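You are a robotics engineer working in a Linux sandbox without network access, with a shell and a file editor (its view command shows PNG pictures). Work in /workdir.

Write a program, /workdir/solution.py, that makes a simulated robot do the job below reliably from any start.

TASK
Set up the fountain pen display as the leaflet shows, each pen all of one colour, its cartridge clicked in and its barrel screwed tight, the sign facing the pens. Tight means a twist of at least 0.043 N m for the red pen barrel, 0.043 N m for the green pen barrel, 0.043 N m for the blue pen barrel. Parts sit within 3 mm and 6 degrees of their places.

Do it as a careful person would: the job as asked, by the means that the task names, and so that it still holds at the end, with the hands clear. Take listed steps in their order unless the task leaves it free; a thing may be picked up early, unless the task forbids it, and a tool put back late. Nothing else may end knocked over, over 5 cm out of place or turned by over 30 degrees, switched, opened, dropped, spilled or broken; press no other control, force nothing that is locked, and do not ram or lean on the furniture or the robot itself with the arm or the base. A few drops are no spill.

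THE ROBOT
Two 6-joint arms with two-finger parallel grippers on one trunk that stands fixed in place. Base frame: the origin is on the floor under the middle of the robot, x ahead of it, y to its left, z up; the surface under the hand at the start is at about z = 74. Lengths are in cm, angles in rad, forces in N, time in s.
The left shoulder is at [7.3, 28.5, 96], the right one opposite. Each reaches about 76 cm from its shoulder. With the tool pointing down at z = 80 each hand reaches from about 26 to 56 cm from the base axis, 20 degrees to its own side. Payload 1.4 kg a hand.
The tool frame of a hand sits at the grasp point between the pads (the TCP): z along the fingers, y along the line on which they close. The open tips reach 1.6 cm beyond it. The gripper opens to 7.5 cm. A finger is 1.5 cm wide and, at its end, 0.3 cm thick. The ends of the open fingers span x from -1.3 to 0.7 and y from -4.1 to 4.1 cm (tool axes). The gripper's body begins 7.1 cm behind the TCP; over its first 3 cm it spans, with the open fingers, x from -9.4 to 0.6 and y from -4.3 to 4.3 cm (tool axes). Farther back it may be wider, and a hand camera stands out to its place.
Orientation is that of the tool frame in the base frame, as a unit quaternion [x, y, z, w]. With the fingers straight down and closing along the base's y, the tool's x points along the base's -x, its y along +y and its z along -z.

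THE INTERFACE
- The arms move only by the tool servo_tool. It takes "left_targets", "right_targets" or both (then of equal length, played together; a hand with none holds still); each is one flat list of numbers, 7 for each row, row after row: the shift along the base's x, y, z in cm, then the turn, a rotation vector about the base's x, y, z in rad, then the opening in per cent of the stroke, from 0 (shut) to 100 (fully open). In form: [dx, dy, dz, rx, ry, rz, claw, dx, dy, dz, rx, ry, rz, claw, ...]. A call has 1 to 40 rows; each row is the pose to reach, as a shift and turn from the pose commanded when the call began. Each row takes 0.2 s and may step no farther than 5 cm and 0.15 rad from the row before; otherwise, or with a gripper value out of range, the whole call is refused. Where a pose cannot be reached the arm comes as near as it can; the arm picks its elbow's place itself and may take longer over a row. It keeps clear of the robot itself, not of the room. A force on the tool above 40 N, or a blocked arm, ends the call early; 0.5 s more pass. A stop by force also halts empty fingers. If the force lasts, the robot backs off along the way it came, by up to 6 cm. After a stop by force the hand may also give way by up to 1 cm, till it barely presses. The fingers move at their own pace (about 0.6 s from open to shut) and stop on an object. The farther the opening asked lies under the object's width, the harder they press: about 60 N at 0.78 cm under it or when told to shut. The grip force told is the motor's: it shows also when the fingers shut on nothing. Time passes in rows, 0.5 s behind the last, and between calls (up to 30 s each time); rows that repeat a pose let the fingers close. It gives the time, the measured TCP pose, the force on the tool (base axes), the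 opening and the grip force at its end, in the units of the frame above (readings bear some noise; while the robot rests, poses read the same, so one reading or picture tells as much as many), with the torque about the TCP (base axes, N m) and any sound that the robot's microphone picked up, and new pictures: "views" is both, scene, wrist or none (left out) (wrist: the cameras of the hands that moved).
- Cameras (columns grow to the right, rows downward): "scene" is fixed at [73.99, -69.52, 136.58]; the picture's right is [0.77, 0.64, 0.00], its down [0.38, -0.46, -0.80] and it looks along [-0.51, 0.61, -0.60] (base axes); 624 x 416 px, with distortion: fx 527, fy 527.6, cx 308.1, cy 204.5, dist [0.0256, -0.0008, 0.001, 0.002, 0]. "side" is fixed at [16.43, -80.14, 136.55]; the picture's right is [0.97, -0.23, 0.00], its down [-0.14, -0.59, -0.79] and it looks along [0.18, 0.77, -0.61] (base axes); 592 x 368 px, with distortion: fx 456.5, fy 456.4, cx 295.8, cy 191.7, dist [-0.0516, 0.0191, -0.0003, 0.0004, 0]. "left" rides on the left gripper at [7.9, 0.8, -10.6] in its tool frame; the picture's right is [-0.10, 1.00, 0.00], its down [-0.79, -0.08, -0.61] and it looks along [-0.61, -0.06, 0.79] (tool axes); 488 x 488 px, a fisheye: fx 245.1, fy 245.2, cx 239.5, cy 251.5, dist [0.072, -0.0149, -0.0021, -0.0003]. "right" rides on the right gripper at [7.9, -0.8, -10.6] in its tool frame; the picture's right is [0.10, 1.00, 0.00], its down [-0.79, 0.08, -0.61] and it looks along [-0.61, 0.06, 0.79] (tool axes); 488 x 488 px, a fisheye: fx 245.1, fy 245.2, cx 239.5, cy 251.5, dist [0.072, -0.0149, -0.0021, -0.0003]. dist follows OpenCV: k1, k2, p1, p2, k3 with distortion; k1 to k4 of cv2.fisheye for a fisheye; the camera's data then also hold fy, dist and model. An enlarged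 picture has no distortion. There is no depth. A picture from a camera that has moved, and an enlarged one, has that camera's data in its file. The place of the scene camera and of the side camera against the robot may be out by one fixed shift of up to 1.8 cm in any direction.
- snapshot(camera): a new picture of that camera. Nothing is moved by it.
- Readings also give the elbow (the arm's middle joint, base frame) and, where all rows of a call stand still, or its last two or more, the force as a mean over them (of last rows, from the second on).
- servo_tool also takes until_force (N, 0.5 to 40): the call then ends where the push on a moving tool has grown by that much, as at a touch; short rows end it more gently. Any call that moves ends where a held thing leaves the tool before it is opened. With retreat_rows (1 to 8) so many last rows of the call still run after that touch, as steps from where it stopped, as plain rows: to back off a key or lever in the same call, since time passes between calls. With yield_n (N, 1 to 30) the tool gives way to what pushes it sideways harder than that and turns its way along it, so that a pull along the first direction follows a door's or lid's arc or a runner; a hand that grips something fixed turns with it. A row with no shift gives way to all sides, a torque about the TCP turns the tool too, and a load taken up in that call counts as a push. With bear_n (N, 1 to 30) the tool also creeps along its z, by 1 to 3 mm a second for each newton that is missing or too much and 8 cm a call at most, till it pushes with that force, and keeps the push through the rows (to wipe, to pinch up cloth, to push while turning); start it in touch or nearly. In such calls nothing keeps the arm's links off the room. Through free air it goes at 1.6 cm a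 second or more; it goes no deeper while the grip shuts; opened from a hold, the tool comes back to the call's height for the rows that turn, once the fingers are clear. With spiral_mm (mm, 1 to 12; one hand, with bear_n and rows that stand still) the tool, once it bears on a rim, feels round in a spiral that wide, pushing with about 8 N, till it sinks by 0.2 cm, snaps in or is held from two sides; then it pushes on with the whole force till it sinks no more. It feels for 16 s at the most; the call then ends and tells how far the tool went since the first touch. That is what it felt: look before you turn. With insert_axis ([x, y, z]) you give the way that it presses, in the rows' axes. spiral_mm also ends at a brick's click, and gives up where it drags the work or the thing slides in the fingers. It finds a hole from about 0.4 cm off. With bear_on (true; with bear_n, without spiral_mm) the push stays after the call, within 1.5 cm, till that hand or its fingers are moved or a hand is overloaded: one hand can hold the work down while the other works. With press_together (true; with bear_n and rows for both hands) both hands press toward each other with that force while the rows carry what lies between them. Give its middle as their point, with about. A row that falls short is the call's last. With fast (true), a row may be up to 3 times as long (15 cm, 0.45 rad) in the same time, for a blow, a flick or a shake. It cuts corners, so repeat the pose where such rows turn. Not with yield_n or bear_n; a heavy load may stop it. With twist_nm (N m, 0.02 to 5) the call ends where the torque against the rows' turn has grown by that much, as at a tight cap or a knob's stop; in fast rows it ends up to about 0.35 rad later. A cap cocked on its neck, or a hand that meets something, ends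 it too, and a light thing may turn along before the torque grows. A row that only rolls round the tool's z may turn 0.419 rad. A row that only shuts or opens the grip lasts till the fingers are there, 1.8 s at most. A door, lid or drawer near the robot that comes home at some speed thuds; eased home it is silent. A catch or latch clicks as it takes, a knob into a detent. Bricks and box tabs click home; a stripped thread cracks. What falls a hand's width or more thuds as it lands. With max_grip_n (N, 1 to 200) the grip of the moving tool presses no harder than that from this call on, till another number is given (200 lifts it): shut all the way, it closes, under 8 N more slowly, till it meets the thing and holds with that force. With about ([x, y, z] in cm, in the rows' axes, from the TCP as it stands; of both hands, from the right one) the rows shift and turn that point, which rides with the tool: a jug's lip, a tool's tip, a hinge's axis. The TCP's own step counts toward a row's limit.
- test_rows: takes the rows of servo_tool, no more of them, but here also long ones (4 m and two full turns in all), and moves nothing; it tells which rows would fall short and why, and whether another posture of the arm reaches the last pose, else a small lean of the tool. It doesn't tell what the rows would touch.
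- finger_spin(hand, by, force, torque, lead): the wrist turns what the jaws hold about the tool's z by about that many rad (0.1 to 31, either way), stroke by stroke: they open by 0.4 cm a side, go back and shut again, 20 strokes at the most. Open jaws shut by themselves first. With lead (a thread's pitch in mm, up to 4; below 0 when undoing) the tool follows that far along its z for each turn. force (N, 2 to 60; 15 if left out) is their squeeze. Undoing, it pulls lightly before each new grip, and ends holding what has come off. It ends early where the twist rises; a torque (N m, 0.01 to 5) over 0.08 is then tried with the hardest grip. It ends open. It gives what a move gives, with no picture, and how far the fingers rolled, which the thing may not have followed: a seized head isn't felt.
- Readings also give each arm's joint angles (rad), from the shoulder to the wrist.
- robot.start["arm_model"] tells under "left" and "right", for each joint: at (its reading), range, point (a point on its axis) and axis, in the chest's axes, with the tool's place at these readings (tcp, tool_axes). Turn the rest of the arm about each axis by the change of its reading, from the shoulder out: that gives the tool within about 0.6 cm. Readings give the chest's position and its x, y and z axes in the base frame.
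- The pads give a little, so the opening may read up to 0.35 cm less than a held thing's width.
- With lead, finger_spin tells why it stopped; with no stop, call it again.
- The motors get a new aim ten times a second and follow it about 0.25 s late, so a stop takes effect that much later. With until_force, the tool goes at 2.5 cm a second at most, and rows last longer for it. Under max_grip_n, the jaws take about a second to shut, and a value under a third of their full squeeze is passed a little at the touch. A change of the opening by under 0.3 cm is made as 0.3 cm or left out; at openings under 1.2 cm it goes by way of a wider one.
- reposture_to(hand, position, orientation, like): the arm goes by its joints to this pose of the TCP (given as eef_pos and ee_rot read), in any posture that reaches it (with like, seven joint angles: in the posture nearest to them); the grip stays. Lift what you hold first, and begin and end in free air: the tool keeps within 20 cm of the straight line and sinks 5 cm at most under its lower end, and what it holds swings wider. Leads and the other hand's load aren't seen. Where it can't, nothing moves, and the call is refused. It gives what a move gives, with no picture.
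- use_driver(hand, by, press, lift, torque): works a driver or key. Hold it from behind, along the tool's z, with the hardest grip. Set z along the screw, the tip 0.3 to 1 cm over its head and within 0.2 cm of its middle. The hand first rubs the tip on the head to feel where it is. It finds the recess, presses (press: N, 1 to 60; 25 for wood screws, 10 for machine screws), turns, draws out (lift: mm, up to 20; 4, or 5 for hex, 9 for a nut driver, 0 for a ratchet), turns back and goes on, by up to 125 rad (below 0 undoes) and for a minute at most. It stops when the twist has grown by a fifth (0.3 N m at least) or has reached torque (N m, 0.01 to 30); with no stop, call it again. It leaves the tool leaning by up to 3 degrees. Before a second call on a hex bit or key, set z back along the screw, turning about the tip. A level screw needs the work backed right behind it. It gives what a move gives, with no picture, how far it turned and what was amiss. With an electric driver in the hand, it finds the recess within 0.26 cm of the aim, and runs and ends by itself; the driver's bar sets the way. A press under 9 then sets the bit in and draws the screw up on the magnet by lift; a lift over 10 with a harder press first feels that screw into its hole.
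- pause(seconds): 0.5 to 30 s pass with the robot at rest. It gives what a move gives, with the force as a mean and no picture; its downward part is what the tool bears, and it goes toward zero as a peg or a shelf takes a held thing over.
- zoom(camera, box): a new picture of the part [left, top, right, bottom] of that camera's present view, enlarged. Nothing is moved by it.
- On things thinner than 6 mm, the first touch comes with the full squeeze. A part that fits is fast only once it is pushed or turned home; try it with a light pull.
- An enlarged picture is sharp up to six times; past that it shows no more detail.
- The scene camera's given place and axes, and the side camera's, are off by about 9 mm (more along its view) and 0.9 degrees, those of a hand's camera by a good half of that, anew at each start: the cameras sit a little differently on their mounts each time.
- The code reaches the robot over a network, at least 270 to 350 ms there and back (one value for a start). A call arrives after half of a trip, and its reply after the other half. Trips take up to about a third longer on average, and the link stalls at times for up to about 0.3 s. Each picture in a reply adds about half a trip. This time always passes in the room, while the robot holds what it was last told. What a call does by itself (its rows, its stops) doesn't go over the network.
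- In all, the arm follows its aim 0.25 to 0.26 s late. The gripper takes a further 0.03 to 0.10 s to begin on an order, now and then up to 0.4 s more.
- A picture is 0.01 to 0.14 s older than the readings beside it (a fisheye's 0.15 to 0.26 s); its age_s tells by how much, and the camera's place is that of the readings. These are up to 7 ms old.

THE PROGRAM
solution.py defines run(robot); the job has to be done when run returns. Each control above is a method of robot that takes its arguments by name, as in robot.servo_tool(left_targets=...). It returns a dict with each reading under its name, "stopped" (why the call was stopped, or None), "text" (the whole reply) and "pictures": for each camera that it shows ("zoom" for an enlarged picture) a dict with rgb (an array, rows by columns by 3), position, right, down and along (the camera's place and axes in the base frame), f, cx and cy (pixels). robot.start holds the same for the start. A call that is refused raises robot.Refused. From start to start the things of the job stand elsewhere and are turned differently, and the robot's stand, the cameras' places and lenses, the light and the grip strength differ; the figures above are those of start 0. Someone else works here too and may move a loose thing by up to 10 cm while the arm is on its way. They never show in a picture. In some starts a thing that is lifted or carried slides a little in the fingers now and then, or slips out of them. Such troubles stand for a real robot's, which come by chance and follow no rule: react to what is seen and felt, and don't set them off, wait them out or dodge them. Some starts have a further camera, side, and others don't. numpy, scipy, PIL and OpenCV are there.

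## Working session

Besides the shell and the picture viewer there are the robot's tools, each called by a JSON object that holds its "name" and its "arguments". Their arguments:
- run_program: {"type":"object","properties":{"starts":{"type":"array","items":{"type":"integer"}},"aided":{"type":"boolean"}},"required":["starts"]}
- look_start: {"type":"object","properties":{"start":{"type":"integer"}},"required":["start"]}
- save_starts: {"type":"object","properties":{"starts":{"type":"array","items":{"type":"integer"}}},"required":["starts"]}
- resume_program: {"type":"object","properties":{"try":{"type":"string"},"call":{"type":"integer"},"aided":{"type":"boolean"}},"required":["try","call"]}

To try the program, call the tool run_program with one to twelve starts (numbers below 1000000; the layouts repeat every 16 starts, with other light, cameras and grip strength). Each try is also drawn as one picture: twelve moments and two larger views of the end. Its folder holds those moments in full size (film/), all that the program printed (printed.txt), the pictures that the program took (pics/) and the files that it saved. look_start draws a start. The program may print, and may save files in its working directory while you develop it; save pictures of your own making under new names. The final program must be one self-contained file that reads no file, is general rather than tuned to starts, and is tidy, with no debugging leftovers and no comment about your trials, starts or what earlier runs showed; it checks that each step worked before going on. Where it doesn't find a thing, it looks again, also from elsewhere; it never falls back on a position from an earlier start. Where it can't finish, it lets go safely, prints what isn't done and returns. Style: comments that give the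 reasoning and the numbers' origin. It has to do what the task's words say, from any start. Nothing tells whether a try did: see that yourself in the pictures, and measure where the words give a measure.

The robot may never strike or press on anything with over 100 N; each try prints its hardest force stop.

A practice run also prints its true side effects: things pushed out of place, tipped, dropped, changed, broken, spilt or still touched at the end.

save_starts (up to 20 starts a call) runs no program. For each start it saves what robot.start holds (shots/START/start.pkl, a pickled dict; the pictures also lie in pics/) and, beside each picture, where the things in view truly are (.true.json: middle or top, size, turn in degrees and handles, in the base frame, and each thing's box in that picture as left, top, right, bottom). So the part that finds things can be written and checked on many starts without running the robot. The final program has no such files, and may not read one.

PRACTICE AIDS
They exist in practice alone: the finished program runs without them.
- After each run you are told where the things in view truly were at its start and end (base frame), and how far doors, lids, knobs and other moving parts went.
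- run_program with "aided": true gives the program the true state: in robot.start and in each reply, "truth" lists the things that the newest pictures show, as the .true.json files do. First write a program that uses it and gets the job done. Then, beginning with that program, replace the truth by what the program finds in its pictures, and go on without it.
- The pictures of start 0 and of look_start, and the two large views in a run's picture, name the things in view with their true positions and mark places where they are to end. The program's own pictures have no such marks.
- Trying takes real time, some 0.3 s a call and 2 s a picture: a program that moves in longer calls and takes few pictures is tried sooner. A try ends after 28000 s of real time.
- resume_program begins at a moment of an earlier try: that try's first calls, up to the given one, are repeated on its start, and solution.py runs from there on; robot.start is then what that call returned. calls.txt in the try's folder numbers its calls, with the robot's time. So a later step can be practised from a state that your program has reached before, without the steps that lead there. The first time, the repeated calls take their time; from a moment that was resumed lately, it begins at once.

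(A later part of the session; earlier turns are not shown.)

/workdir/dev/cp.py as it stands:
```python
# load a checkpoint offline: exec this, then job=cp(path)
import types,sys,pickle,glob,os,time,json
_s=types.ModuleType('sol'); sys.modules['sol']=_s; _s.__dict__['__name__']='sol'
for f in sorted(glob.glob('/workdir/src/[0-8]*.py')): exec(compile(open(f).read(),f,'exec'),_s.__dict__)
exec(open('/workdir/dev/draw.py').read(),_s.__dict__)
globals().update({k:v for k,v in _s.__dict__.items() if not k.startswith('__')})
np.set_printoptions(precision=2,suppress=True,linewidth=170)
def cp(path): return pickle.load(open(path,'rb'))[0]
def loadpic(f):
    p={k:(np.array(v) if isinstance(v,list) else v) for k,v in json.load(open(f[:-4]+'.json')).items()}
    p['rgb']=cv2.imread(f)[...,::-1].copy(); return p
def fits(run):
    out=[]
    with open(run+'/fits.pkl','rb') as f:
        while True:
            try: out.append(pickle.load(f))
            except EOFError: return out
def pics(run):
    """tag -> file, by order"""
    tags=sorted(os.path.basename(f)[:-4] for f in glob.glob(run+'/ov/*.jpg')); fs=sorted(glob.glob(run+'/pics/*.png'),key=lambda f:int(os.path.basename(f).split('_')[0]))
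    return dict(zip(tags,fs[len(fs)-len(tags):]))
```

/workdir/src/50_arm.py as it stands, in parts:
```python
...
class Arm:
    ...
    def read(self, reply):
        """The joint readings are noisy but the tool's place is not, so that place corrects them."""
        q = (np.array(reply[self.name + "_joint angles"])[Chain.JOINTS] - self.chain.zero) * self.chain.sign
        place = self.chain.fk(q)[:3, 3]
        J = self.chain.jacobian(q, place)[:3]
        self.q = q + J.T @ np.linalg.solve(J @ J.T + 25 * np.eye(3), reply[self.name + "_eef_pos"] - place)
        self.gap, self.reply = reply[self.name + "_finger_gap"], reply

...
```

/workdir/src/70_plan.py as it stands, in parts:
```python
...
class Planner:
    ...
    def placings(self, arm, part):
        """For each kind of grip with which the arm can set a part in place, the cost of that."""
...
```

{"name": "run_program", "arguments": {"starts": [96,98,100,101,102,103,104,105,106,107,109,111]}}

```text
start 96: the program ran to its end; ended at 1587 s after 795 calls; force stops 0; side effects: none; picture: runs/030_start96/film.png
truly, at the start (base frame, cm): wooden pen stand middle [44.3, -6.9, 76.0], turned 69.0 degrees; red nib unit middle [27.9, 26.2, 74.7], turned 131.0 degrees; green nib unit middle [21.9, -2.6, 74.7], turned -111.0 degrees; blue nib unit middle [50.8, 26.6, 74.7], turned -18.0 degrees; header sign middle [43.5, 25.0, 80.6], turned -101.0 degrees; square ink bottle middle [30.3, -7.1, 76.8], turned -156.0 degrees; red ink cartridge middle [29.9, -40.4, 76.9], turned -88.0 degrees; red pen barrel middle [35.7, -35.0, 80.2], turned -88.0 degrees; green ink cartridge middle [29.6, -30.0, 76.9], turned -88.0 degrees; green pen barrel middle [35.6, -29.8, 80.2], turned -88.0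 degrees; blue ink cartridge middle [29.7, -35.2, 76.9], turned -88.0 degrees; blue pen barrel middle [35.9, -40.2, 80.2], turned -88.0 degrees; barrel holder middle [32.7, -35.1, 75.8], turned -88.0 degrees; nib holder middle [39.9, 25.7, 75.9], turned -101.0 degrees; fountain pen leaflet middle [68.9, -10.6, 87.3], turned -87.0 degrees
truly, at the end (base frame, cm): wooden pen stand middle [44.3, -6.9, 76.0], turned 69.0 degrees; red nib unit middle [42.8, -16.2, 77.8], turned 5.0 degrees; green nib unit middle [44.9, -10.8, 77.8], turned 65.0 degrees; blue nib unit middle [47.0, -5.4, 77.8], turned -175.0 degrees; header sign middle [39.7, -8.8, 80.5], turned 69.0 degrees; square ink bottle middle [48.5, 0.9, 79.6], turned 158.0 degrees; red pen barrel middle [42.8, -16.2, 84.0], turned 18.0 degrees; green pen barrel middle [44.9, -10.8, 84.0], turned 13.0 degrees; blue pen barrel middle [47.0, -5.4, 84.0], turned 31.0 degrees; barrel holder middle [32.6, -35.1, 75.8], turned -88.0 degrees; nib holder middle [39.9, 25.7, 75.9], turned -101.0 degrees
The display is set up.
calls 795 pics 383 t 1587 cpu 74

start 98: the program ran to its end; ended at 1720 s after 899 calls; force stops 0; side effects: none; picture: runs/030_start98/film.png
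truly, at the start (base frame, cm): wooden pen stand middle [58.4, 11.3, 76.0], turned 96.0 degrees; red nib unit middle [39.8, 36.9, 74.7], turned -75.0 degrees; green nib unit middle [55.5, 46.3, 74.7], turned 168.0 degrees; blue nib unit middle [41.8, 48.8, 74.7], turned 130.0 degrees; header sign middle [52.3, 40.4, 80.6], turned -85.0 degrees; square ink bottle middle [59.9, -16.3, 76.8], turned 174.0 degrees; red ink cartridge middle [41.8, -18.8, 76.9], turned -101.0 degrees; red pen barrel middle [48.6, -14.8, 80.2], turned -101.0 degrees; green ink cartridge middle [43.7, -8.6, 76.9], turned -101.0 degrees; green pen barrel middle [49.6, -9.7, 80.2], turned -101.0 degrees; blue ink cartridge middle [42.7, -13.7, 76.9], turned -101.0 degrees; blue pen barrel middle [47.7, -19.9, 80.2], turned -101.0 degrees; nib holder middle [48.7, 40.0, 75.9], turned -85.0 degrees; barrel holder middle [45.7, -14.3, 75.8], turned -101.0 degrees
truly, at the end (base frame, cm): wooden pen stand middle [58.4, 11.3, 76.0], turned 96.0 degrees; red nib unit middle [61.3, 2.4, 77.8], turned -148.0 degrees; green nib unit middle [60.7, 8.1, 77.8], turned -149.0 degrees; blue nib unit middle [60.1, 13.9, 77.8], turned -89.0 degrees; header sign middle [55.0, 7.6, 80.6], turned 96.0 degrees; square ink bottle middle [58.7, 20.2, 79.6], turned -174.0 degrees; red ink cartridge middle [61.3, 2.4, 81.7], turned -60.0 degrees; red pen barrel middle [61.3, 2.4, 84.0], turned -104.0 degrees; green ink cartridge middle [60.7, 8.1, 81.7], turned -43.0 degrees; green pen barrel middle [60.7, 8.1, 84.0], turned -58.0 degrees; blue ink cartridge middle [60.1, 13.9, 81.7], turned -47.0 degrees; blue pen barrel middle [60.1, 13.9, 84.0], turned -90.0 degrees; nib holder middle [48.5, 40.0, 75.9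], turned -83.0 degrees
Trouble: the left hand shut to 0.00 cm on the green nib unit.
Trouble: the left hand shut to 0.00 cm on the green nib unit.
Trouble: the left hand does not get to where it aims.
Trouble: the blue barrel rests on the cartridge.
The display is set up.
calls 899 pics 412 t 1720 cpu 86

start 100: the program ran to its end; ended at 1745 s after 926 calls; force stops 0; side effects: none; picture: runs/030_start100/film.png
truly, at the start (base frame, cm): wooden pen stand middle [53.5, -2.1, 76.0], turned 103.0 degrees; red nib unit middle [46.0, 15.9, 74.7], turned 162.0 degrees; green nib unit middle [40.2, -1.4, 74.7], turned 71.0 degrees; blue nib unit middle [59.0, 22.6, 74.7], turned 149.0 degrees; header sign middle [45.4, 27.5, 80.6], turned -93.0 degrees; square ink bottle middle [59.1, -20.0, 76.8], turned -41.0 degrees; red ink cartridge middle [41.4, -31.2, 76.9], turned -97.0 degrees; red pen barrel middle [48.0, -26.8, 80.2], turned -97.0 degrees; green ink cartridge middle [42.7, -20.9, 76.9], turned -97.0 degrees; green pen barrel middle [48.7, -21.6, 80.2], turned -97.0 degrees; blue ink cartridge middle [42.1, -26.0, 76.9], turned -97.0 degrees; blue pen barrel middle [47.4, -32.0, 80.2], turned -97.0 degrees; barrel holder middle [45.0, -26.4, 75.8], turned -97.0 degrees; nib holder middle [41.7, 27.7, 75.9], turned -93.0 degrees
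truly, at the end (base frame, cm): wooden pen stand middle [53.5, -2.1, 76.0], turned 103.0 degrees; red nib unit middle [57.5, -10.6, 77.8], turned -141.0 degrees; green nib unit middle [56.2, -5.0, 77.8], turned -80.0 degrees; blue nib unit middle [54.9, 0.7, 77.8], turned 160.0 degrees; header sign middle [47.3, 46.8, 74.2], turned -85.0 degrees; square ink bottle middle [52.7, 6.7, 79.6], turned -77.0 degrees; red ink cartridge middle [57.5, -10.6, 81.7], turned -9.0 degrees; red pen barrel middle [57.5, -10.6, 84.0], turned -34.0 degrees; green ink cartridge middle [56.2, -5.0, 81.7], turned 9.0 degrees; green pen barrel middle [56.2, -5.0, 84.0], turned 29.0 degrees; blue ink cartridge middle [54.9, 0.7, 81.7], turned -7.0 degrees; blue pen barrel middle [54.9, 0.7, 84.0], turned -66.0 degrees; nib holder middle [41.7, 27.7, 75.9], turned -93.0 degrees; barrel holder middle [45.0, -26.4, 75.8], turned -97.0 degrees
Trouble: the green barrel rests on the cartridge.
Trouble: the red barrel rests on the cartridge.
Trouble: the right hand does not get to where it aims.
Trouble: the stand is not where it was.
Trouble: no hand gets a good hold of the sign.
Trouble: no hand gets a good hold of the sign.
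Trouble: no hand gets a good hold of the sign.
Trouble: no hand gets a good hold of the sign.
Trouble: no hand gets a good hold of the sign.
Trouble: no hand gets a good hold of the sign.
Trouble: cannot find the sign.
Trouble: cannot find the sign.
Not done: sign.
calls 926 pics 445 t 1745 cpu 88

start 101: the program ran to its end; ended at 1571 s after 751 calls; force stops 0; side effects: none; picture: runs/030_start101/film.png
truly, at the start (base frame, cm): wooden pen stand middle [50.9, -1.2, 76.0], turned -99.0 degrees; red nib unit middle [44.5, 19.3, 74.7], turned 95.0 degrees; green nib unit middle [32.0, 27.4, 74.7], turned -146.0 degrees; blue nib unit middle [38.1, 12.9, 74.7], turned 129.0 degrees; header sign middle [48.5, 30.0, 80.6], turned -85.0 degrees; square ink bottle middle [31.1, -20.7, 76.8], turned 110.0 degrees; red ink cartridge middle [43.0, -35.7, 76.9], turned -98.0 degrees; red pen barrel middle [49.7, -31.5, 80.2], turned -98.0 degrees; green ink cartridge middle [44.5, -25.4, 76.9], turned -98.0 degrees; green pen barrel middle [50.4, -26.3, 80.2], turned -98.0 degrees; blue ink cartridge middle [43.7, -30.6, 76.9], turned -98.0 degrees; blue pen barrel middle [48.9, -36.6, 80.2], turned -98.0 degrees; nib holder middle [44.8, 29.6, 75.9], turned -85.0 degrees; barrel holder middle [46.7, -31.0, 75.8], turned -98.0 degrees
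truly, at the end (base frame, cm): wooden pen stand middle [50.9, -1.2, 76.0], turned -99.0 degrees; red nib unit middle [50.4, 8.2, 77.8], turned 77.0 degrees; green nib unit middle [49.5, 2.4, 77.8], turned -103.0 degrees; blue nib unit middle [48.6, -3.3, 77.8], turned -163.0 degrees; header sign middle [55.0, 1.6, 80.5], turned -99.0 degrees; square ink bottle middle [48.3, -9.8, 79.6], turned 80.0 degrees; red ink cartridge middle [50.4, 8.2, 81.7], turned 29.0 degrees; red pen barrel middle [50.4, 8.2, 84.0], turned 1.0 degrees; green ink cartridge middle [49.5, 2.4, 81.7], turned 15.0 degrees; green pen barrel middle [49.5, 2.4, 84.0], turned 14.0 degrees; blue ink cartridge middle [48.6, -3.3, 81.7], turned -58.0 degrees; blue pen barrel middle [48.6, -3.3, 84.0], turned 33.0 degrees; nib holder middle [44.8, 29.6, 75.9], turned -85.0 degrees; barrel holder middle [46.6, -31.0, 75.8], turned -98.0 degrees
Trouble: the right hand does not get to where it aims.
The display is set up.
calls 751 pics 350 t 1570 cpu 69

start 102: the program ran to its end; ended at 1664 s after 828 calls; force stops 0; side effects: none; picture: runs/030_start102/film.png
truly, at the start (base frame, cm): wooden pen stand middle [54.3, -4.4, 76.0], turned 101.0 degrees; red nib unit middle [44.1, 15.7, 74.7], turned -155.0 degrees; green nib unit middle [48.0, 33.8, 74.7], turned 88.0 degrees; blue nib unit middle [54.3, 20.1, 74.7], turned -165.0 degrees; header sign middle [65.0, 21.9, 80.6], turned -72.0 degrees; square ink bottle middle [40.3, -17.0, 76.8], turned -165.0 degrees; red ink cartridge middle [43.1, -37.9, 76.9], turned -100.0 degrees; red pen barrel middle [49.8, -33.7, 80.2], turned -100.0 degrees; green ink cartridge middle [44.8, -27.6, 76.9], turned -100.0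 degrees; green pen barrel middle [50.7, -28.6, 80.2], turned -100.0 degrees; blue ink cartridge middle [43.9, -32.7, 76.9], turned -100.0 degrees; blue pen barrel middle [49.0, -38.9, 80.2], turned -100.0 degrees; barrel holder middle [46.9, -33.2, 75.8], turned -100.0 degrees; nib holder middle [61.5, 20.8, 75.9], turned -72.0 degrees
truly, at the end (base frame, cm): wooden pen stand middle [54.3, -4.4, 76.0], turned 101.0 degrees; red nib unit middle [58.1, -13.0, 77.8], turned 38.0 degrees; green nib unit middle [56.9, -7.3, 77.8], turned 38.0 degrees; blue nib unit middle [55.7, -1.7, 77.8], turned -142.0 degrees; header sign middle [42.5, 29.8, 74.2], turned 46.0 degrees; square ink bottle middle [53.7, 4.4, 79.6], turned -169.0 degrees; red pen barrel middle [58.1, -13.0, 84.0], turned 8.0 degrees; green pen barrel middle [56.9, -7.3, 84.0], turned 9.0 degrees; blue pen barrel middle [55.7, -1.7, 84.0], turned -64.0 degrees; barrel holder middle [46.9, -33.2, 75.8], turned -100.0 degrees
Trouble: the right hand shut to 1.43 cm on the blue nib unit.
Trouble: no hand gets a good hold of the sign.
Trouble: no hand gets a good hold of the sign.
Trouble: no hand gets a good hold of the sign.
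Trouble: no hand gets a good hold of the sign.
Trouble: no hand gets a good hold of the sign.
Trouble: no hand gets a good hold of the sign.
Trouble: no hand gets a good hold of the sign.
Trouble: cannot find the sign.
Trouble: cannot find the sign.
Not done: sign.
calls 828 pics 358 t 1663 cpu 75

start 103: the program ran to its end; ended at 2081 s after 1082 calls; force stops 0; side effects: none; picture: runs/030_start103/film.png
truly, at the start (base frame, cm): wooden pen stand middle [56.1, 2.4, 76.0], turned -171.0 degrees; red nib unit middle [49.5, 30.7, 74.7], turned 94.0 degrees; green nib unit middle [49.7, -8.9, 74.7], turned -176.0 degrees; blue nib unit middle [54.2, 31.9, 74.7], turned 140.0 degrees; header sign middle [65.3, 24.0, 80.6], turned -83.0 degrees; square ink bottle middle [42.6, -19.7, 76.8], turned -27.0 degrees; red ink cartridge middle [49.0, -38.5, 76.9], turned -90.0 degrees; red pen barrel middle [55.0, -33.2, 80.2], turned -90.0 degrees; green ink cartridge middle [49.0, -28.1, 76.9], turned -90.0 degrees; green pen barrel middle [55.0, -28.0, 80.2], turned -90.0 degrees; blue ink cartridge middle [49.0, -33.3, 76.9], turned -90.0 degrees; blue pen barrel middle [55.0, -38.4, 80.2], turned -90.0 degrees; barrel holder middle [52.0, -33.2, 75.8], turned -90.0 degrees
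truly, at the end (base frame, cm): wooden pen stand middle [56.1, 2.4, 76.0], turned -171.0 degrees; red nib unit middle [64.9, 5.8, 77.8], turned 65.0 degrees; green nib unit middle [59.2, 4.9, 77.8], turned -56.0 degrees; blue nib unit middle [53.5, 4.1, 77.8], turned -174.0 degrees; header sign middle [60.1, -0.6, 80.5], turned -172.0 degrees; square ink bottle middle [47.2, 2.3, 79.6], turned -82.0 degrees; red ink cartridge middle [64.9, 5.8, 81.7], turned -32.0 degrees; red pen barrel middle [64.9, 5.8, 84.0], turned -45.0 degrees; green ink cartridge middle [59.2, 4.9, 81.7], turned -11.0 degrees; green pen barrel middle [59.2, 4.9, 84.0], turned -9.0 degrees; blue ink cartridge middle [53.5, 4.1, 81.7], turned 4.0 degrees; blue pen barrel middle [53.5, 4.1, 84.0], turned -147.0 degrees; barrel holder middle [52.0, -33.2, 75.8], turned -90.0 degrees
Trouble: the right arm did not get there: stopped in row 2 (right hand): the held thing left the tool; the commanded pose is now the measured one.
Trouble: the right arm did not get there: stopped in row 2 (right hand): the arm was blocked; the commanded pose is now the measured one.
Trouble: something is in the way of the right hand.
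Trouble: the green barrel does not go into its place.
Trouble: something is in the way of the right hand.
Trouble: the blue barrel does not go into its place.
The display is set up.
calls 1082 pics 506 t 2081 cpu 92

start 104: the program ran to its end; ended at 1616 s after 803 calls; force stops 0; side effects: none; picture: runs/030_start104/film.png
truly, at the start (base frame, cm): wooden pen stand middle [55.7, -0.2, 76.0], turned -96.0 degrees; red nib unit middle [63.5, 25.5, 74.7], turned 3.0 degrees; green nib unit middle [35.8, 14.6, 74.7], turned 95.0 degrees; blue nib unit middle [44.3, 11.7, 74.7], turned 93.0 degrees; header sign middle [50.5, 32.4, 80.6], turned -61.0 degrees; square ink bottle middle [42.8, -0.5, 76.8], turned 24.0 degrees; red ink cartridge middle [35.3, -28.3, 76.9], turned -106.0 degrees; red pen barrel middle [42.5, -25.0, 80.2], turned -106.0 degrees; green ink cartridge middle [38.2, -18.3, 76.9], turned -106.0 degrees; green pen barrel middle [44.0, -20.0, 80.2], turned -106.0 degrees; blue ink cartridge middle [36.7, -23.3, 76.9], turned -106.0 degrees; blue pen barrel middle [41.0, -30.0, 80.2], turned -106.0 degrees; barrel holder middle [39.6, -24.2, 75.8], turned -106.0 degrees; nib holder middle [47.3, 30.6, 75.9], turned -61.0 degrees
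truly, at the end (base frame, cm): wooden pen stand middle [55.7, -0.2, 76.0], turned -96.0 degrees; red nib unit middle [54.6, 9.2, 77.8], turned -159.0 degrees; green nib unit middle [54.0, 3.4, 77.8], turned 20.0 degrees; blue nib unit middle [53.5, -2.4, 77.8], turned -38.0 degrees; header sign middle [59.7, 2.9, 80.6], turned -96.0 degrees; square ink bottle middle [53.6, -8.9, 79.6], turned 84.0 degrees; red ink cartridge middle [54.6, 9.2, 81.7], turned 2.0 degrees; red pen barrel middle [54.6, 9.2, 84.0], turned -9.0 degrees; green ink cartridge middle [54.0, 3.4, 81.7], turned -87.0 degrees; green pen barrel middle [54.0, 3.4, 84.0], turned 6.0 degrees; blue ink cartridge middle [53.5, -2.4, 81.7], turned -8.0 degrees; blue pen barrel middle [53.5, -2.4, 84.0], turned 9.0 degrees; barrel holder middle [39.7, -27.3, 75.8], turned -96.0 degrees; nib holder middle [47.3, 30.6, 75.9], turned -60.0 degrees
Trouble: the right arm cannot reach along its way.
The display is set up.
calls 803 pics 368 t 1616 cpu 72

start 105: the program ran to its end; ended at 1491 s after 720 calls; force stops 0; side effects: none; picture: runs/030_start105/film.png
truly, at the start (base frame, cm): wooden pen stand middle [45.4, -8.0, 76.0], turned -27.0 degrees; red nib unit middle [26.3, -5.6, 74.7], turned 48.0 degrees; green nib unit middle [62.3, 27.2, 74.7], turned 99.0 degrees; blue nib unit middle [35.5, 20.0, 74.7], turned 8.0 degrees; header sign middle [55.0, 24.3, 80.6], turned -91.0 degrees; square ink bottle middle [32.1, -25.8, 76.8], turned -20.0 degrees; red ink cartridge middle [44.2, -39.2, 76.9], turned -106.0 degrees; red pen barrel middle [51.4, -35.8, 80.2], turned -106.0 degrees; green ink cartridge middle [47.0, -29.2, 76.9], turned -106.0 degrees; green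 pen barrel middle [52.8, -30.8, 80.2], turned -106.0 degrees; blue ink cartridge middle [45.6, -34.2, 76.9], turned -106.0 degrees; blue pen barrel middle [50.0, -40.8, 80.2], turned -106.0 degrees; barrel holder middle [48.5, -35.0, 75.8], turned -106.0 degrees; nib holder middle [51.3, 24.4, 75.9], turned -91.0 degrees
truly, at the end (base frame, cm): wooden pen stand middle [45.4, -8.0, 76.0], turned -27.0 degrees; red nib unit middle [36.3, -5.6, 77.8], turned -91.0 degrees; green nib unit middle [41.4, -8.3, 77.8], turned 29.0 degrees; blue nib unit middle [46.6, -10.9, 77.8], turned 30.0 degrees; header sign middle [44.1, -3.1, 80.5], turned -27.0 degrees; square ink bottle middle [52.7, -13.1, 79.6], turned -27.0 degrees; red pen barrel middle [36.3, -5.6, 84.0], turned 27.0 degrees; green pen barrel middle [41.4, -8.3, 84.0], turned 29.0 degrees; blue pen barrel middle [46.6, -10.9, 84.0], turned 13.0 degrees; barrel holder middle [48.5, -34.9, 75.8], turned -106.0 degrees; nib holder middle [51.5, 24.4, 75.9], turned -91.0 degrees
Trouble: the blue barrel does not sit right.
The display is set up.
calls 720 pics 338 t 1491 cpu 70

start 106: the program ran to its end; ended at 1805 s after 873 calls; force stops 0; side effects: none; picture: runs/030_start106/film.png
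truly, at the start (base frame, cm): wooden pen stand middle [50.2, 14.0, 76.0], turned 92.0 degrees; red nib unit middle [58.3, 24.0, 74.7], turned 177.0 degrees; green nib unit middle [37.8, 11.9, 74.7], turned -105.0 degrees; blue nib unit middle [42.5, 20.3, 74.7], turned -172.0 degrees; header sign middle [48.5, 40.6, 80.6], turned -66.0 degrees; square ink bottle middle [68.3, -22.9, 76.8], turned -130.0 degrees; red ink cartridge middle [41.8, -21.4, 76.9], turned -109.0 degrees; red pen barrel middle [49.1, -18.4, 80.2], turned -109.0 degrees; green ink cartridge middle [45.1, -11.6, 76.9], turned -109.0 degrees; green pen barrel middle [50.8, -13.5, 80.2], turned -109.0 degrees; blue ink cartridge middle [43.5, -16.5, 76.9], turned -109.0 degrees; blue pen barrel middle [47.5, -23.4, 80.2], turned -109.0 degrees; nib holder middle [45.2, 39.1, 75.9], turned -66.0 degrees; barrel holder middle [46.3, -17.5, 75.8], turned -109.0 degrees
truly, at the end (base frame, cm): wooden pen stand middle [50.2, 14.0, 76.0], turned 92.0 degrees; red nib unit middle [52.5, 4.9, 77.8], turned -92.0 degrees; green nib unit middle [52.3, 10.7, 77.8], turned 27.0 degrees; blue nib unit middle [52.1, 16.5, 77.8], turned -152.0 degrees; header sign middle [46.7, 10.5, 80.5], turned 92.0 degrees; square ink bottle middle [51.1, 22.9, 79.6], turned -178.0 degrees; red ink cartridge middle [52.5, 4.9, 81.7], turned -4.0 degrees; red pen barrel middle [52.5, 4.9, 84.0], turned -34.0 degrees; green ink cartridge middle [52.3, 10.7, 81.7], turned -64.0 degrees; green pen barrel middle [52.3, 10.7, 84.0], turned -66.0 degrees; blue ink cartridge middle [52.1, 16.5, 81.7], turned -58.0 degrees; blue pen barrel middle [52.1, 16.5, 84.0], turned -78.0 degrees; nib holder middle [45.2, 39.1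, 75.9], turned -65.0 degrees
Trouble: the red barrel does not go into its place.
Trouble: the sign does not sit right.
Trouble: the left hand cannot set the bottle in place.
The display is set up.
calls 873 pics 407 t 1804 cpu 84

start 107: the program ran to its end; ended at 1561 s after 772 calls; force stops 0; side effects: none; picture: runs/030_start107/film.png
truly, at the start (base frame, cm): wooden pen stand middle [42.3, -8.8, 76.0], turned -105.0 degrees; red nib unit middle [63.2, 4.0, 74.7], turned -133.0 degrees; green nib unit middle [61.8, 20.2, 74.7], turned -68.0 degrees; blue nib unit middle [41.3, 26.5, 74.7], turned 172.0 degrees; header sign middle [54.2, 16.5, 80.6], turned -90.0 degrees; square ink bottle middle [40.2, -32.1, 76.8], turned -153.0 degrees; red ink cartridge middle [48.5, -40.7, 76.9], turned -111.0 degrees; red pen barrel middle [55.9, -37.9, 80.2], turned -111.0 degrees; green ink cartridge middle [52.2, -30.9, 76.9], turned -111.0 degrees; green pen barrel middle [57.8, -33.1, 80.2], turned -111.0 degrees; blue ink cartridge middle [50.3, -35.8, 76.9], turned -111.0 degrees; blue pen barrel middle [54.1, -42.8, 80.2], turned -111.0 degrees; nib holder middle [50.5, 16.5, 75.9], turned -90.0 degrees; barrel holder middle [53.1, -36.9, 75.8], turned -111.0 degrees
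truly, at the end (base frame, cm): wooden pen stand middle [42.3, -8.8, 76.0], turned -105.0 degrees; red nib unit middle [42.8, 0.6, 77.8], turned -110.0 degrees; green nib unit middle [41.3, -5.0, 77.8], turned -168.0 degrees; blue nib unit middle [39.8, -10.5, 77.8], turned -169.0 degrees; header sign middle [46.7, -6.4, 80.5], turned -105.0 degrees; square ink bottle middle [38.9, -17.0, 79.6], turned -106.0 degrees; red ink cartridge middle [42.8, 0.6, 81.7], turned -51.0 degrees; red pen barrel middle [42.8, 0.6, 84.0], turned -20.0 degrees; green ink cartridge middle [41.3, -5.0, 81.7], turned -63.0 degrees; green pen barrel middle [41.3, -5.0, 84.0], turned -65.0 degrees; blue pen barrel middle [39.8, -10.5, 84.0], turned -18.0 degrees; barrel holder middle [53.1, -36.9, 75.8], turned -111.0 degrees
Trouble: the right hand shut to 0.00 cm on the red nib unit.
Trouble: the right hand shut to 1.42 cm on the blue nib unit.
The display is set up.
calls 772 pics 341 t 1561 cpu 69

start 109: the program ran to its end; ended at 1795 s after 882 calls; force stops 0; side effects: none; picture: runs/030_start109/film.png
truly, at the start (base frame, cm): wooden pen stand middle [57.6, -3.5, 76.0], turned 93.0 degrees; red nib unit middle [45.4, 29.7, 74.7], turned -173.0 degrees; green nib unit middle [59.8, 13.3, 74.7], turned -65.0 degrees; blue nib unit middle [31.7, 27.1, 74.7], turned 165.0 degrees; header sign middle [44.9, 22.3, 80.6], turned -69.0 degrees; square ink bottle middle [40.7, -8.6, 76.8], turned 96.0 degrees; red ink cartridge middle [49.8, -35.3, 76.9], turned -55.0 degrees; red pen barrel middle [51.7, -27.6, 80.2], turned -55.0 degrees; green ink cartridge middle [43.8, -26.8, 76.9], turned -55.0 degrees; green pen barrel middle [48.7, -23.4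, 80.2], turned -55.0 degrees; blue ink cartridge middle [46.8, -31.1, 76.9], turned -55.0 degrees; blue pen barrel middle [54.7, -31.9, 80.2], turned -55.0 degrees; nib holder middle [41.4, 21.0, 75.9], turned -69.0 degrees; barrel holder middle [49.2, -29.3, 75.8], turned -55.0 degrees
truly, at the end (base frame, cm): wooden pen stand middle [57.6, -3.5, 76.0], turned 93.0 degrees; red nib unit middle [60.0, -12.6, 77.8], turned -151.0 degrees; green nib unit middle [59.8, -6.8, 77.8], turned -150.0 degrees; blue nib unit middle [59.5, -1.0, 77.8], turned -91.0 degrees; header sign middle [54.2, -7.1, 80.5], turned 93.0 degrees; square ink bottle middle [58.4, 5.4, 79.6], turned 91.0 degrees; red ink cartridge middle [60.0, -12.6, 81.7], turned -16.0 degrees; red pen barrel middle [60.0, -12.6, 84.0], turned 15.0 degrees; green ink cartridge middle [59.8, -6.8, 81.7], turned 29.0 degrees; green pen barrel middle [59.8, -6.8, 84.0], turned 14.0 degrees; blue ink cartridge middle [59.5, -1.0, 81.7], turned 1.0 degrees; blue pen barrel middle [59.5, -1.0, 84.0], turned -43.0 degrees; nib holder middle [41.4, 21.0, 75.9], turned -69.0 degrees; barrel holder middle [49.2, -29.2, 75.8], turned -55.0 degrees
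Trouble: the green cartridge does not go into its place.
The display is set up.
calls 882 pics 396 t 1794 cpu 83

start 111: the program ran to its end; ended at 1761 s after 910 calls; force stops 0; side effects: none; picture: runs/030_start111/film.png
truly, at the start (base frame, cm): wooden pen stand middle [42.6, -8.6, 76.0], turned 173.0 degrees; red nib unit middle [39.8, 32.5, 74.7], turned -63.0 degrees; green nib unit middle [42.4, 6.0, 74.7], turned 134.0 degrees; blue nib unit middle [36.1, 32.4, 74.7], turned -50.0 degrees; header sign middle [54.4, 20.9, 80.6], turned -87.0 degrees; square ink bottle middle [31.2, -38.1, 76.8], turned 146.0 degrees; red ink cartridge middle [48.4, -33.4, 76.9], turned -104.0 degrees; red pen barrel middle [55.4, -29.8, 80.2], turned -104.0 degrees; green ink cartridge middle [50.8, -23.3, 76.9], turned -104.0 degrees; green pen barrel middle [56.7, -24.8, 80.2], turned -104.0 degrees; blue ink cartridge middle [49.6, -28.4, 76.9], turned -104.0 degrees; blue pen barrel middle [54.2, -34.9, 80.2], turned -104.0 degrees; nib holder middle [50.7, 20.7, 75.9], turned -87.0 degrees; barrel holder middle [52.5, -29.1, 75.8], turned -104.0 degrees
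truly, at the end (base frame, cm): wooden pen stand middle [42.6, -8.6, 76.0], turned 173.0 degrees; red nib unit middle [52.0, -7.7, 77.8], turned 49.0 degrees; green nib unit middle [46.2, -7.0, 77.8], turned -132.0 degrees; blue nib unit middle [40.5, -6.3, 77.8], turned -130.0 degrees; header sign middle [45.5, -12.8, 80.5], turned 173.0 degrees; square ink bottle middle [34.0, -6.4, 79.6], turned -7.0 degrees; red pen barrel middle [52.0, -7.7, 84.0], turned -44.0 degrees; green ink cartridge middle [46.2, -7.0, 81.7], turned -59.0 degrees; green pen barrel middle [46.2, -7.0, 84.0], turned -30.0 degrees; blue pen barrel middle [40.5, -6.3, 84.0], turned 34.0 degrees; barrel holder middle [52.5, -29.0, 75.8], turned -104.0 degrees; nib holder middle [50.8, 20.6, 75.9], turned -87.0 degrees
Trouble: the left arm did not get there: stopped in row 7 (left hand): the held thing left the tool; the commanded pose is now the measured one.
Trouble: the blue nib unit is not where it was.
Trouble: the left arm cannot reach along its way.
The display is set up.
calls 910 pics 433 t 1761 cpu 94
```

```bash
cd /workdir && for s in 100 102; do n=$(grep -n '> persist sign' runs/030_start$s/log.txt | head -1 | cut -d: -f1); dev/F 030_start$s $n $((n+130)) | grep -v ' sees \| > sees\|go_and\|recognise\|follow_stand\|free_hands' | cut -c1-200 | head -48; echo; done
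```

```text
 786 1504 > persist sign
 786 1504 > install sign
 786 1504 > fetch sign
 786 1504 > pick left sign grip(tilt 30 w 0.40 span 0.40 c 0.2) 1.90
 786 1504 > reach_for left sign grip(tilt 30 w 0.40 span 0.40 c 0.2) 1.90
 787 1512 right 22 rows at [23.3 -50.1 99.2] miss mm [2.8 -0.6 1.8]
 788 1517 left 18 rows at [45.4 27.6 89.9] miss mm [-1.6 2.9 -0.6]
 789 1517 > close_in left [0 0 1.6] 0.25
 790 1520 left 8 rows at [45.6 27.3 86.6] miss mm [1.2 0.1 1.6]
 792 1522 left 6 rows at [45.5 27.3 83.9] miss mm [-0.2 0.3 1]
 792 1522 > shut_on left sign grip(tilt 30 w 0.40 span 0.40 c 0.2)
 793 1525 left grip (0, 50) -> gap 0.30 force 55.9
 794 1528 left 11 rows at [45.2 27.5 88.3] miss mm [-3.4 1.6 -6.5]
 795 1528 > set_in left sign
 796 1536 left 28 rows at [51 -5.4 88.1] miss mm [2 1.1 6.8]
 797 1536 left MISSES stand 0.37/80
 797 1536 left MISSES barrel holder 0.36/180
 798 1536 left MISSES barrel holder 0.60/180
 800 1536 side MISSES sign 0.43/188
 800 1536 > slide_in left sign
 800 1536 > close_in left [0 0 1.5] 0.12
 801 1542 left 9 rows at [49 -7 86.2] miss mm [-0.1 -3.4 4.3]
 802 1542 left MISSES stand 0.55/145
 802 1542 TROUBLE the stand is not where it was
 802 1542 > recover sign 1
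 802 1542 > back_off left
 805 1547 left 10 rows at [49 -6.7 90.3] miss mm [-0.1 1.2 -6.2]
 806 1547 > install sign
 806 1547 > fetch sign
 806 1547 > hand_over left sign
 806 1547 TROUBLE no hand gets a good hold of the sign
 806 1547 > recover sign 2
 806 1547 > back_off left
 809 1552 left 11 rows at [49 -6.5 95.1] miss mm [0.3 2.2 -2.3]
 810 1552 > install sign
 810 1552 > fetch sign
 810 1552 > hand_over left sign
 810 1552 TROUBLE no hand gets a good hold of the sign
 810 1552 > recover sign 3
 810 1552 > back_off left
 813 1557 left 11 rows at [47.1 -4.7 98.2] miss mm [-0.2 0.8 -12.1]
 814 1557 > calibrate left
 815 1560 left 7 rows at [50.2 7 98.6] miss mm [1.8 1 -3.3]
 818 1565 left 12 rows at [31.9 25.6 97.9] miss mm [0.7 -0.6 4.6]
 821 1571 left 14 rows at [41.9 25.8 93.6] miss mm [-2.7 -0.1 3.1]
 824 1577 left 13 rows at [27.3 2.4 92.9] miss mm [-0.9 0.9 -1.2]
 826 1577 > calibrate right
 827 1583 left 21 rows at [23.1 50.3 98.6] miss mm [0.9 2.5 -3.6]

 718 1463 > persist sign
 718 1463 > install sign
 718 1463 > fetch sign
 718 1463 > pick left sign grip(tilt 68 w 0.40 span 0.65 c 4.5) 2.15
 718 1463 > reach_for left sign grip(tilt 68 w 0.40 span 0.65 c 4.5) 2.15
 719 1471 right 21 rows at [23 -49.9 99] miss mm [0.1 1.2 -0.1]
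 720 1478 left 19 rows at [62.5 28.2 89.8] miss mm [-0 5.7 2.1]
 721 1478 left MISSES stand 0.74/232
 721 1478 > close_in left [0 0 1.6] 0.25
 722 1481 left 9 rows at [62.6 27.5 86] miss mm [1.4 -0.5 0]
 724 1484 left 7 rows at [62.4 27.5 82.8] miss mm [-0.8 -0.3 -1.2]
 724 1484 > shut_on left sign grip(tilt 68 w 0.40 span 0.65 c 4.5)
 725 1486 left grip (0, 50) -> gap 0.32 force 53.9
 726 1489 left 12 rows at [61.8 27.5 86.9] miss mm [-4.2 0.1 -15]
 727 1489 left MISSES nib holder 0.37/94
 727 1489 > hand_over left sign
 727 1489 TROUBLE no hand gets a good hold of the sign
 727 1489 > recover sign 1
 727 1489 > back_off left
 730 1495 left 11 rows at [61.7 27.6 90.9] miss mm [-1.2 0.1 -9.7]
 731 1495 > install sign
 731 1495 > fetch sign
 731 1495 > hand_over left sign
 731 1495 TROUBLE no hand gets a good hold of the sign
 731 1495 > recover sign 2
 731 1495 > back_off left
 734 1500 left 11 rows at [61.7 27.7 95.5] miss mm [0.2 0.7 -3.7]
 735 1500 > install sign
 735 1500 > fetch sign
 735 1500 > hand_over left sign
 735 1500 TROUBLE no hand gets a good hold of the sign
 735 1500 > recover sign 3
 735 1500 > back_off left
 737 1502 > calibrate left
 738 1506 left 16 rows at [44.5 4.3 93.2] miss mm [-0.5 -0.6 0.3]
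 741 1513 left 17 rows at [56.4 16.5 94.6] miss mm [-2.7 0.3 -5.6]
 742 1513 left MISSES stand 0.31/29
 744 1515 left 2 rows at [55.7 15.9 96.3] miss mm [2.6 1.1 -3.4]
 745 1515 left MISSES stand 0.29/21
 747 1522 left 20 rows at [49.6 3.9 99.9] miss mm [0.4 3.9 3.8]
 749 1522 > calibrate right
 750 1529 left 26 rows at [23.2 49.7 98.9] miss mm [2.4 -2.9 -1.3]
 751 1534 right 22 rows at [49.5 -6.2 93.4] miss mm [-0.7 -1.2 1]
 754 1540 right 12 rows at [41 -25.4 96.3] miss mm [0.9 0.7 -3.3]
 755 1540 right MISSES barrel holder 0.84/231
 755 1540 search right barrel holder none
 756 1542 right 3 rows at [40.1 -24.3 98.8] miss mm [1.3 -0.2 -0.6]
 759 1550 right 19 rows at [51.3 -8.5 93.7] miss mm [1 -0.4 3.9]
```

```bash
cd /workdir && dev/V 030_start100 3 0.8 797 798 800 802 && cat > dev/t3.py <<'EOF'
exec(open('/workdir/dev/cp.py').read())
for run in('030_start100','030_start102'):
    job=cp('/workdir/runs/%s/cp_9.pkl'%run); w=job.world; pl=job.planner; s=w.sign
    print(run,s.known,s.parent and s.parent.name,[p.name for p in job.done][-2:])
    for a in w.arms:
        P=pl.placings(a,s); print(a.name,'placings',[(round(k[0].T[0,3],1),round(math.degrees(math.atan2(-k[0].T[2,0],-k[0].T[2,2]))),k[1],round(c,1)) for k,c in sorted(P.items(),key=lambda x:x[1])][:14],len(P))
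EOF
python dev/t3.py; grep -n 'CHECKPOINT' runs/030_start10[02]/log.txt | tail -12 | sed 's/  */ /g' | tr '\n' ';'
```

```text
030_start100 False None ['green barrel', 'red barrel']
left placings [(np.float64(-5.9), 30, 1, np.float64(1.1)), (np.float64(-0.4), 30, 1, np.float64(1.2)), (np.float64(-6.1), 38, 1, np.float64(1.3)), (np.float64(-6.3), 45, 1, np.float64(1.6)), (np.float64(-5.7), 20, 1, np.float64(1.7)), (np.float64(-4.1), 59, 1, np.float64(1.9)), (np.float64(-6.5), 52, 1, np.float64(2.0)), (np.float64(-4.0), 52, 1, np.float64(2.0)), (np.float64(-3.4), 30, 1, np.float64(2.3)), (np.float64(-6.6), 59, 1, np.float64(2.4)), (np.float64(-6.7), 68, 1, np.float64(3.0)), (np.float64(-0.6), 38, 1, np.float64(3.7)), (np.float64(-3.8), 45, 1, np.float64(4.7)), (np.float64(2.0), 52, 1, np.float64(5.1))] 14
right placings [(np.float64(-0.4), 30, 0, np.float64(1.0)), (np.float64(-5.9), 30, 0, np.float64(1.7)), (np.float64(-6.1), 38, 0, np.float64(1.9)), (np.float64(-4.0), 52, 0, np.float64(2.1)), (np.float64(5.8), -15, 1, np.float64(2.1)), (np.float64(-5.7), 20, 0, np.float64(2.1)), (np.float64(-3.2), 20, 0, np.float64(2.3)), (np.float64(-6.3), 45, 0, np.float64(2.3)), (np.float64(-4.1), 59, 0, np.float64(2.6)), (np.float64(3.1), 0, 1, np.float64(2.7)), (np.float64(5.6), 0, 1, np.float64(2.7)), (np.float64(-0.6), 38, 0, np.float64(3.0)), (np.float64(2.0), 52, 0, np.float64(3.5)), (np.float64(2.6), 30, 0, np.float64(3.5))] 23
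030_start102 False None ['green barrel', 'red barrel']
left placings [(np.float64(-5.9), 30, 1, np.float64(1.0)), (np.float64(-6.1), 38, 1, np.float64(1.3)), (np.float64(-6.3), 45, 1, np.float64(1.6)), (np.float64(-4.0), 52, 1, np.float64(1.7)), (np.float64(-4.1), 59, 1, np.float64(1.8)), (np.float64(-6.5), 52, 1, np.float64(2.0)), (np.float64(-6.6), 59, 1, np.float64(2.4)), (np.float64(-6.7), 68, 1, np.float64(3.0)), (np.float64(-3.8), 45, 1, np.float64(3.6)), (np.float64(-3.4), 30, 1, np.float64(3.9)), (np.float64(-0.6), 38, 1, np.float64(3.9)), (np.float64(2.0), 52, 1, np.float64(5.7))] 12
right placings [(np.float64(-0.4), 30, 0, np.float64(0.3)), (np.float64(-0.2), 20, 0, np.float64(0.7)), (np.float64(-3.2), 20, 0, np.float64(0.8)), (np.float64(3.1), 0, 1, np.float64(0.8)), (np.float64(0.1), 0, 1, np.float64(0.8)), (np.float64(-3.1), 10, 0, np.float64(0.9)), (np.float64(-5.9), 30, 0, np.float64(1.1)), (np.float64(2.9), 10, 1, np.float64(1.1)), (np.float64(-5.7), 20, 0, np.float64(1.2)), (np.float64(-6.1), 38, 0, np.float64(1.3)), (np.float64(2.8), 20, 0, np.float64(1.3)), (np.float64(-3.4), 30, 0, np.float64(1.4)), (np.float64(5.6), 0, 1, np.float64(1.4)), (np.float64(-2.9), 0, 1, np.float64(1.5))] 38
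runs/030_start102/log.txt:327: 163 300 CHECKPOINT 1 163;runs/030_start102/log.txt:445: 216 390 CHECKPOINT 2 216;runs/030_start102/log.txt:574: 273 493 CHECKPOINT 3 273;runs/030_start102/log.txt:732: 327 570 CHECKPOINT 4 327;runs/030_start102/log.txt:844: 371 631 CHECKPOINT 5 371;runs/030_start102/log.txt:960: 419 695 CHECKPOINT 6 419;runs/030_start102/log.txt:1166: 519 948 CHECKPOINT 7 519;runs/030_start102/log.txt:1363: 614 1203 CHECKPOINT 8 614;runs/030_start102/log.txt:1575: 718 1463 CHECKPOINT 9 718;runs/030_start102/log.txt:1732: 775 1580 CHECKPOINT 9 775;runs/030_start102/log.txt:1751: 780 1590 CHECKPOINT 9 780;runs/030_start102/log.txt:1856: 822 1653 CHECKPOINT 10 822;
```

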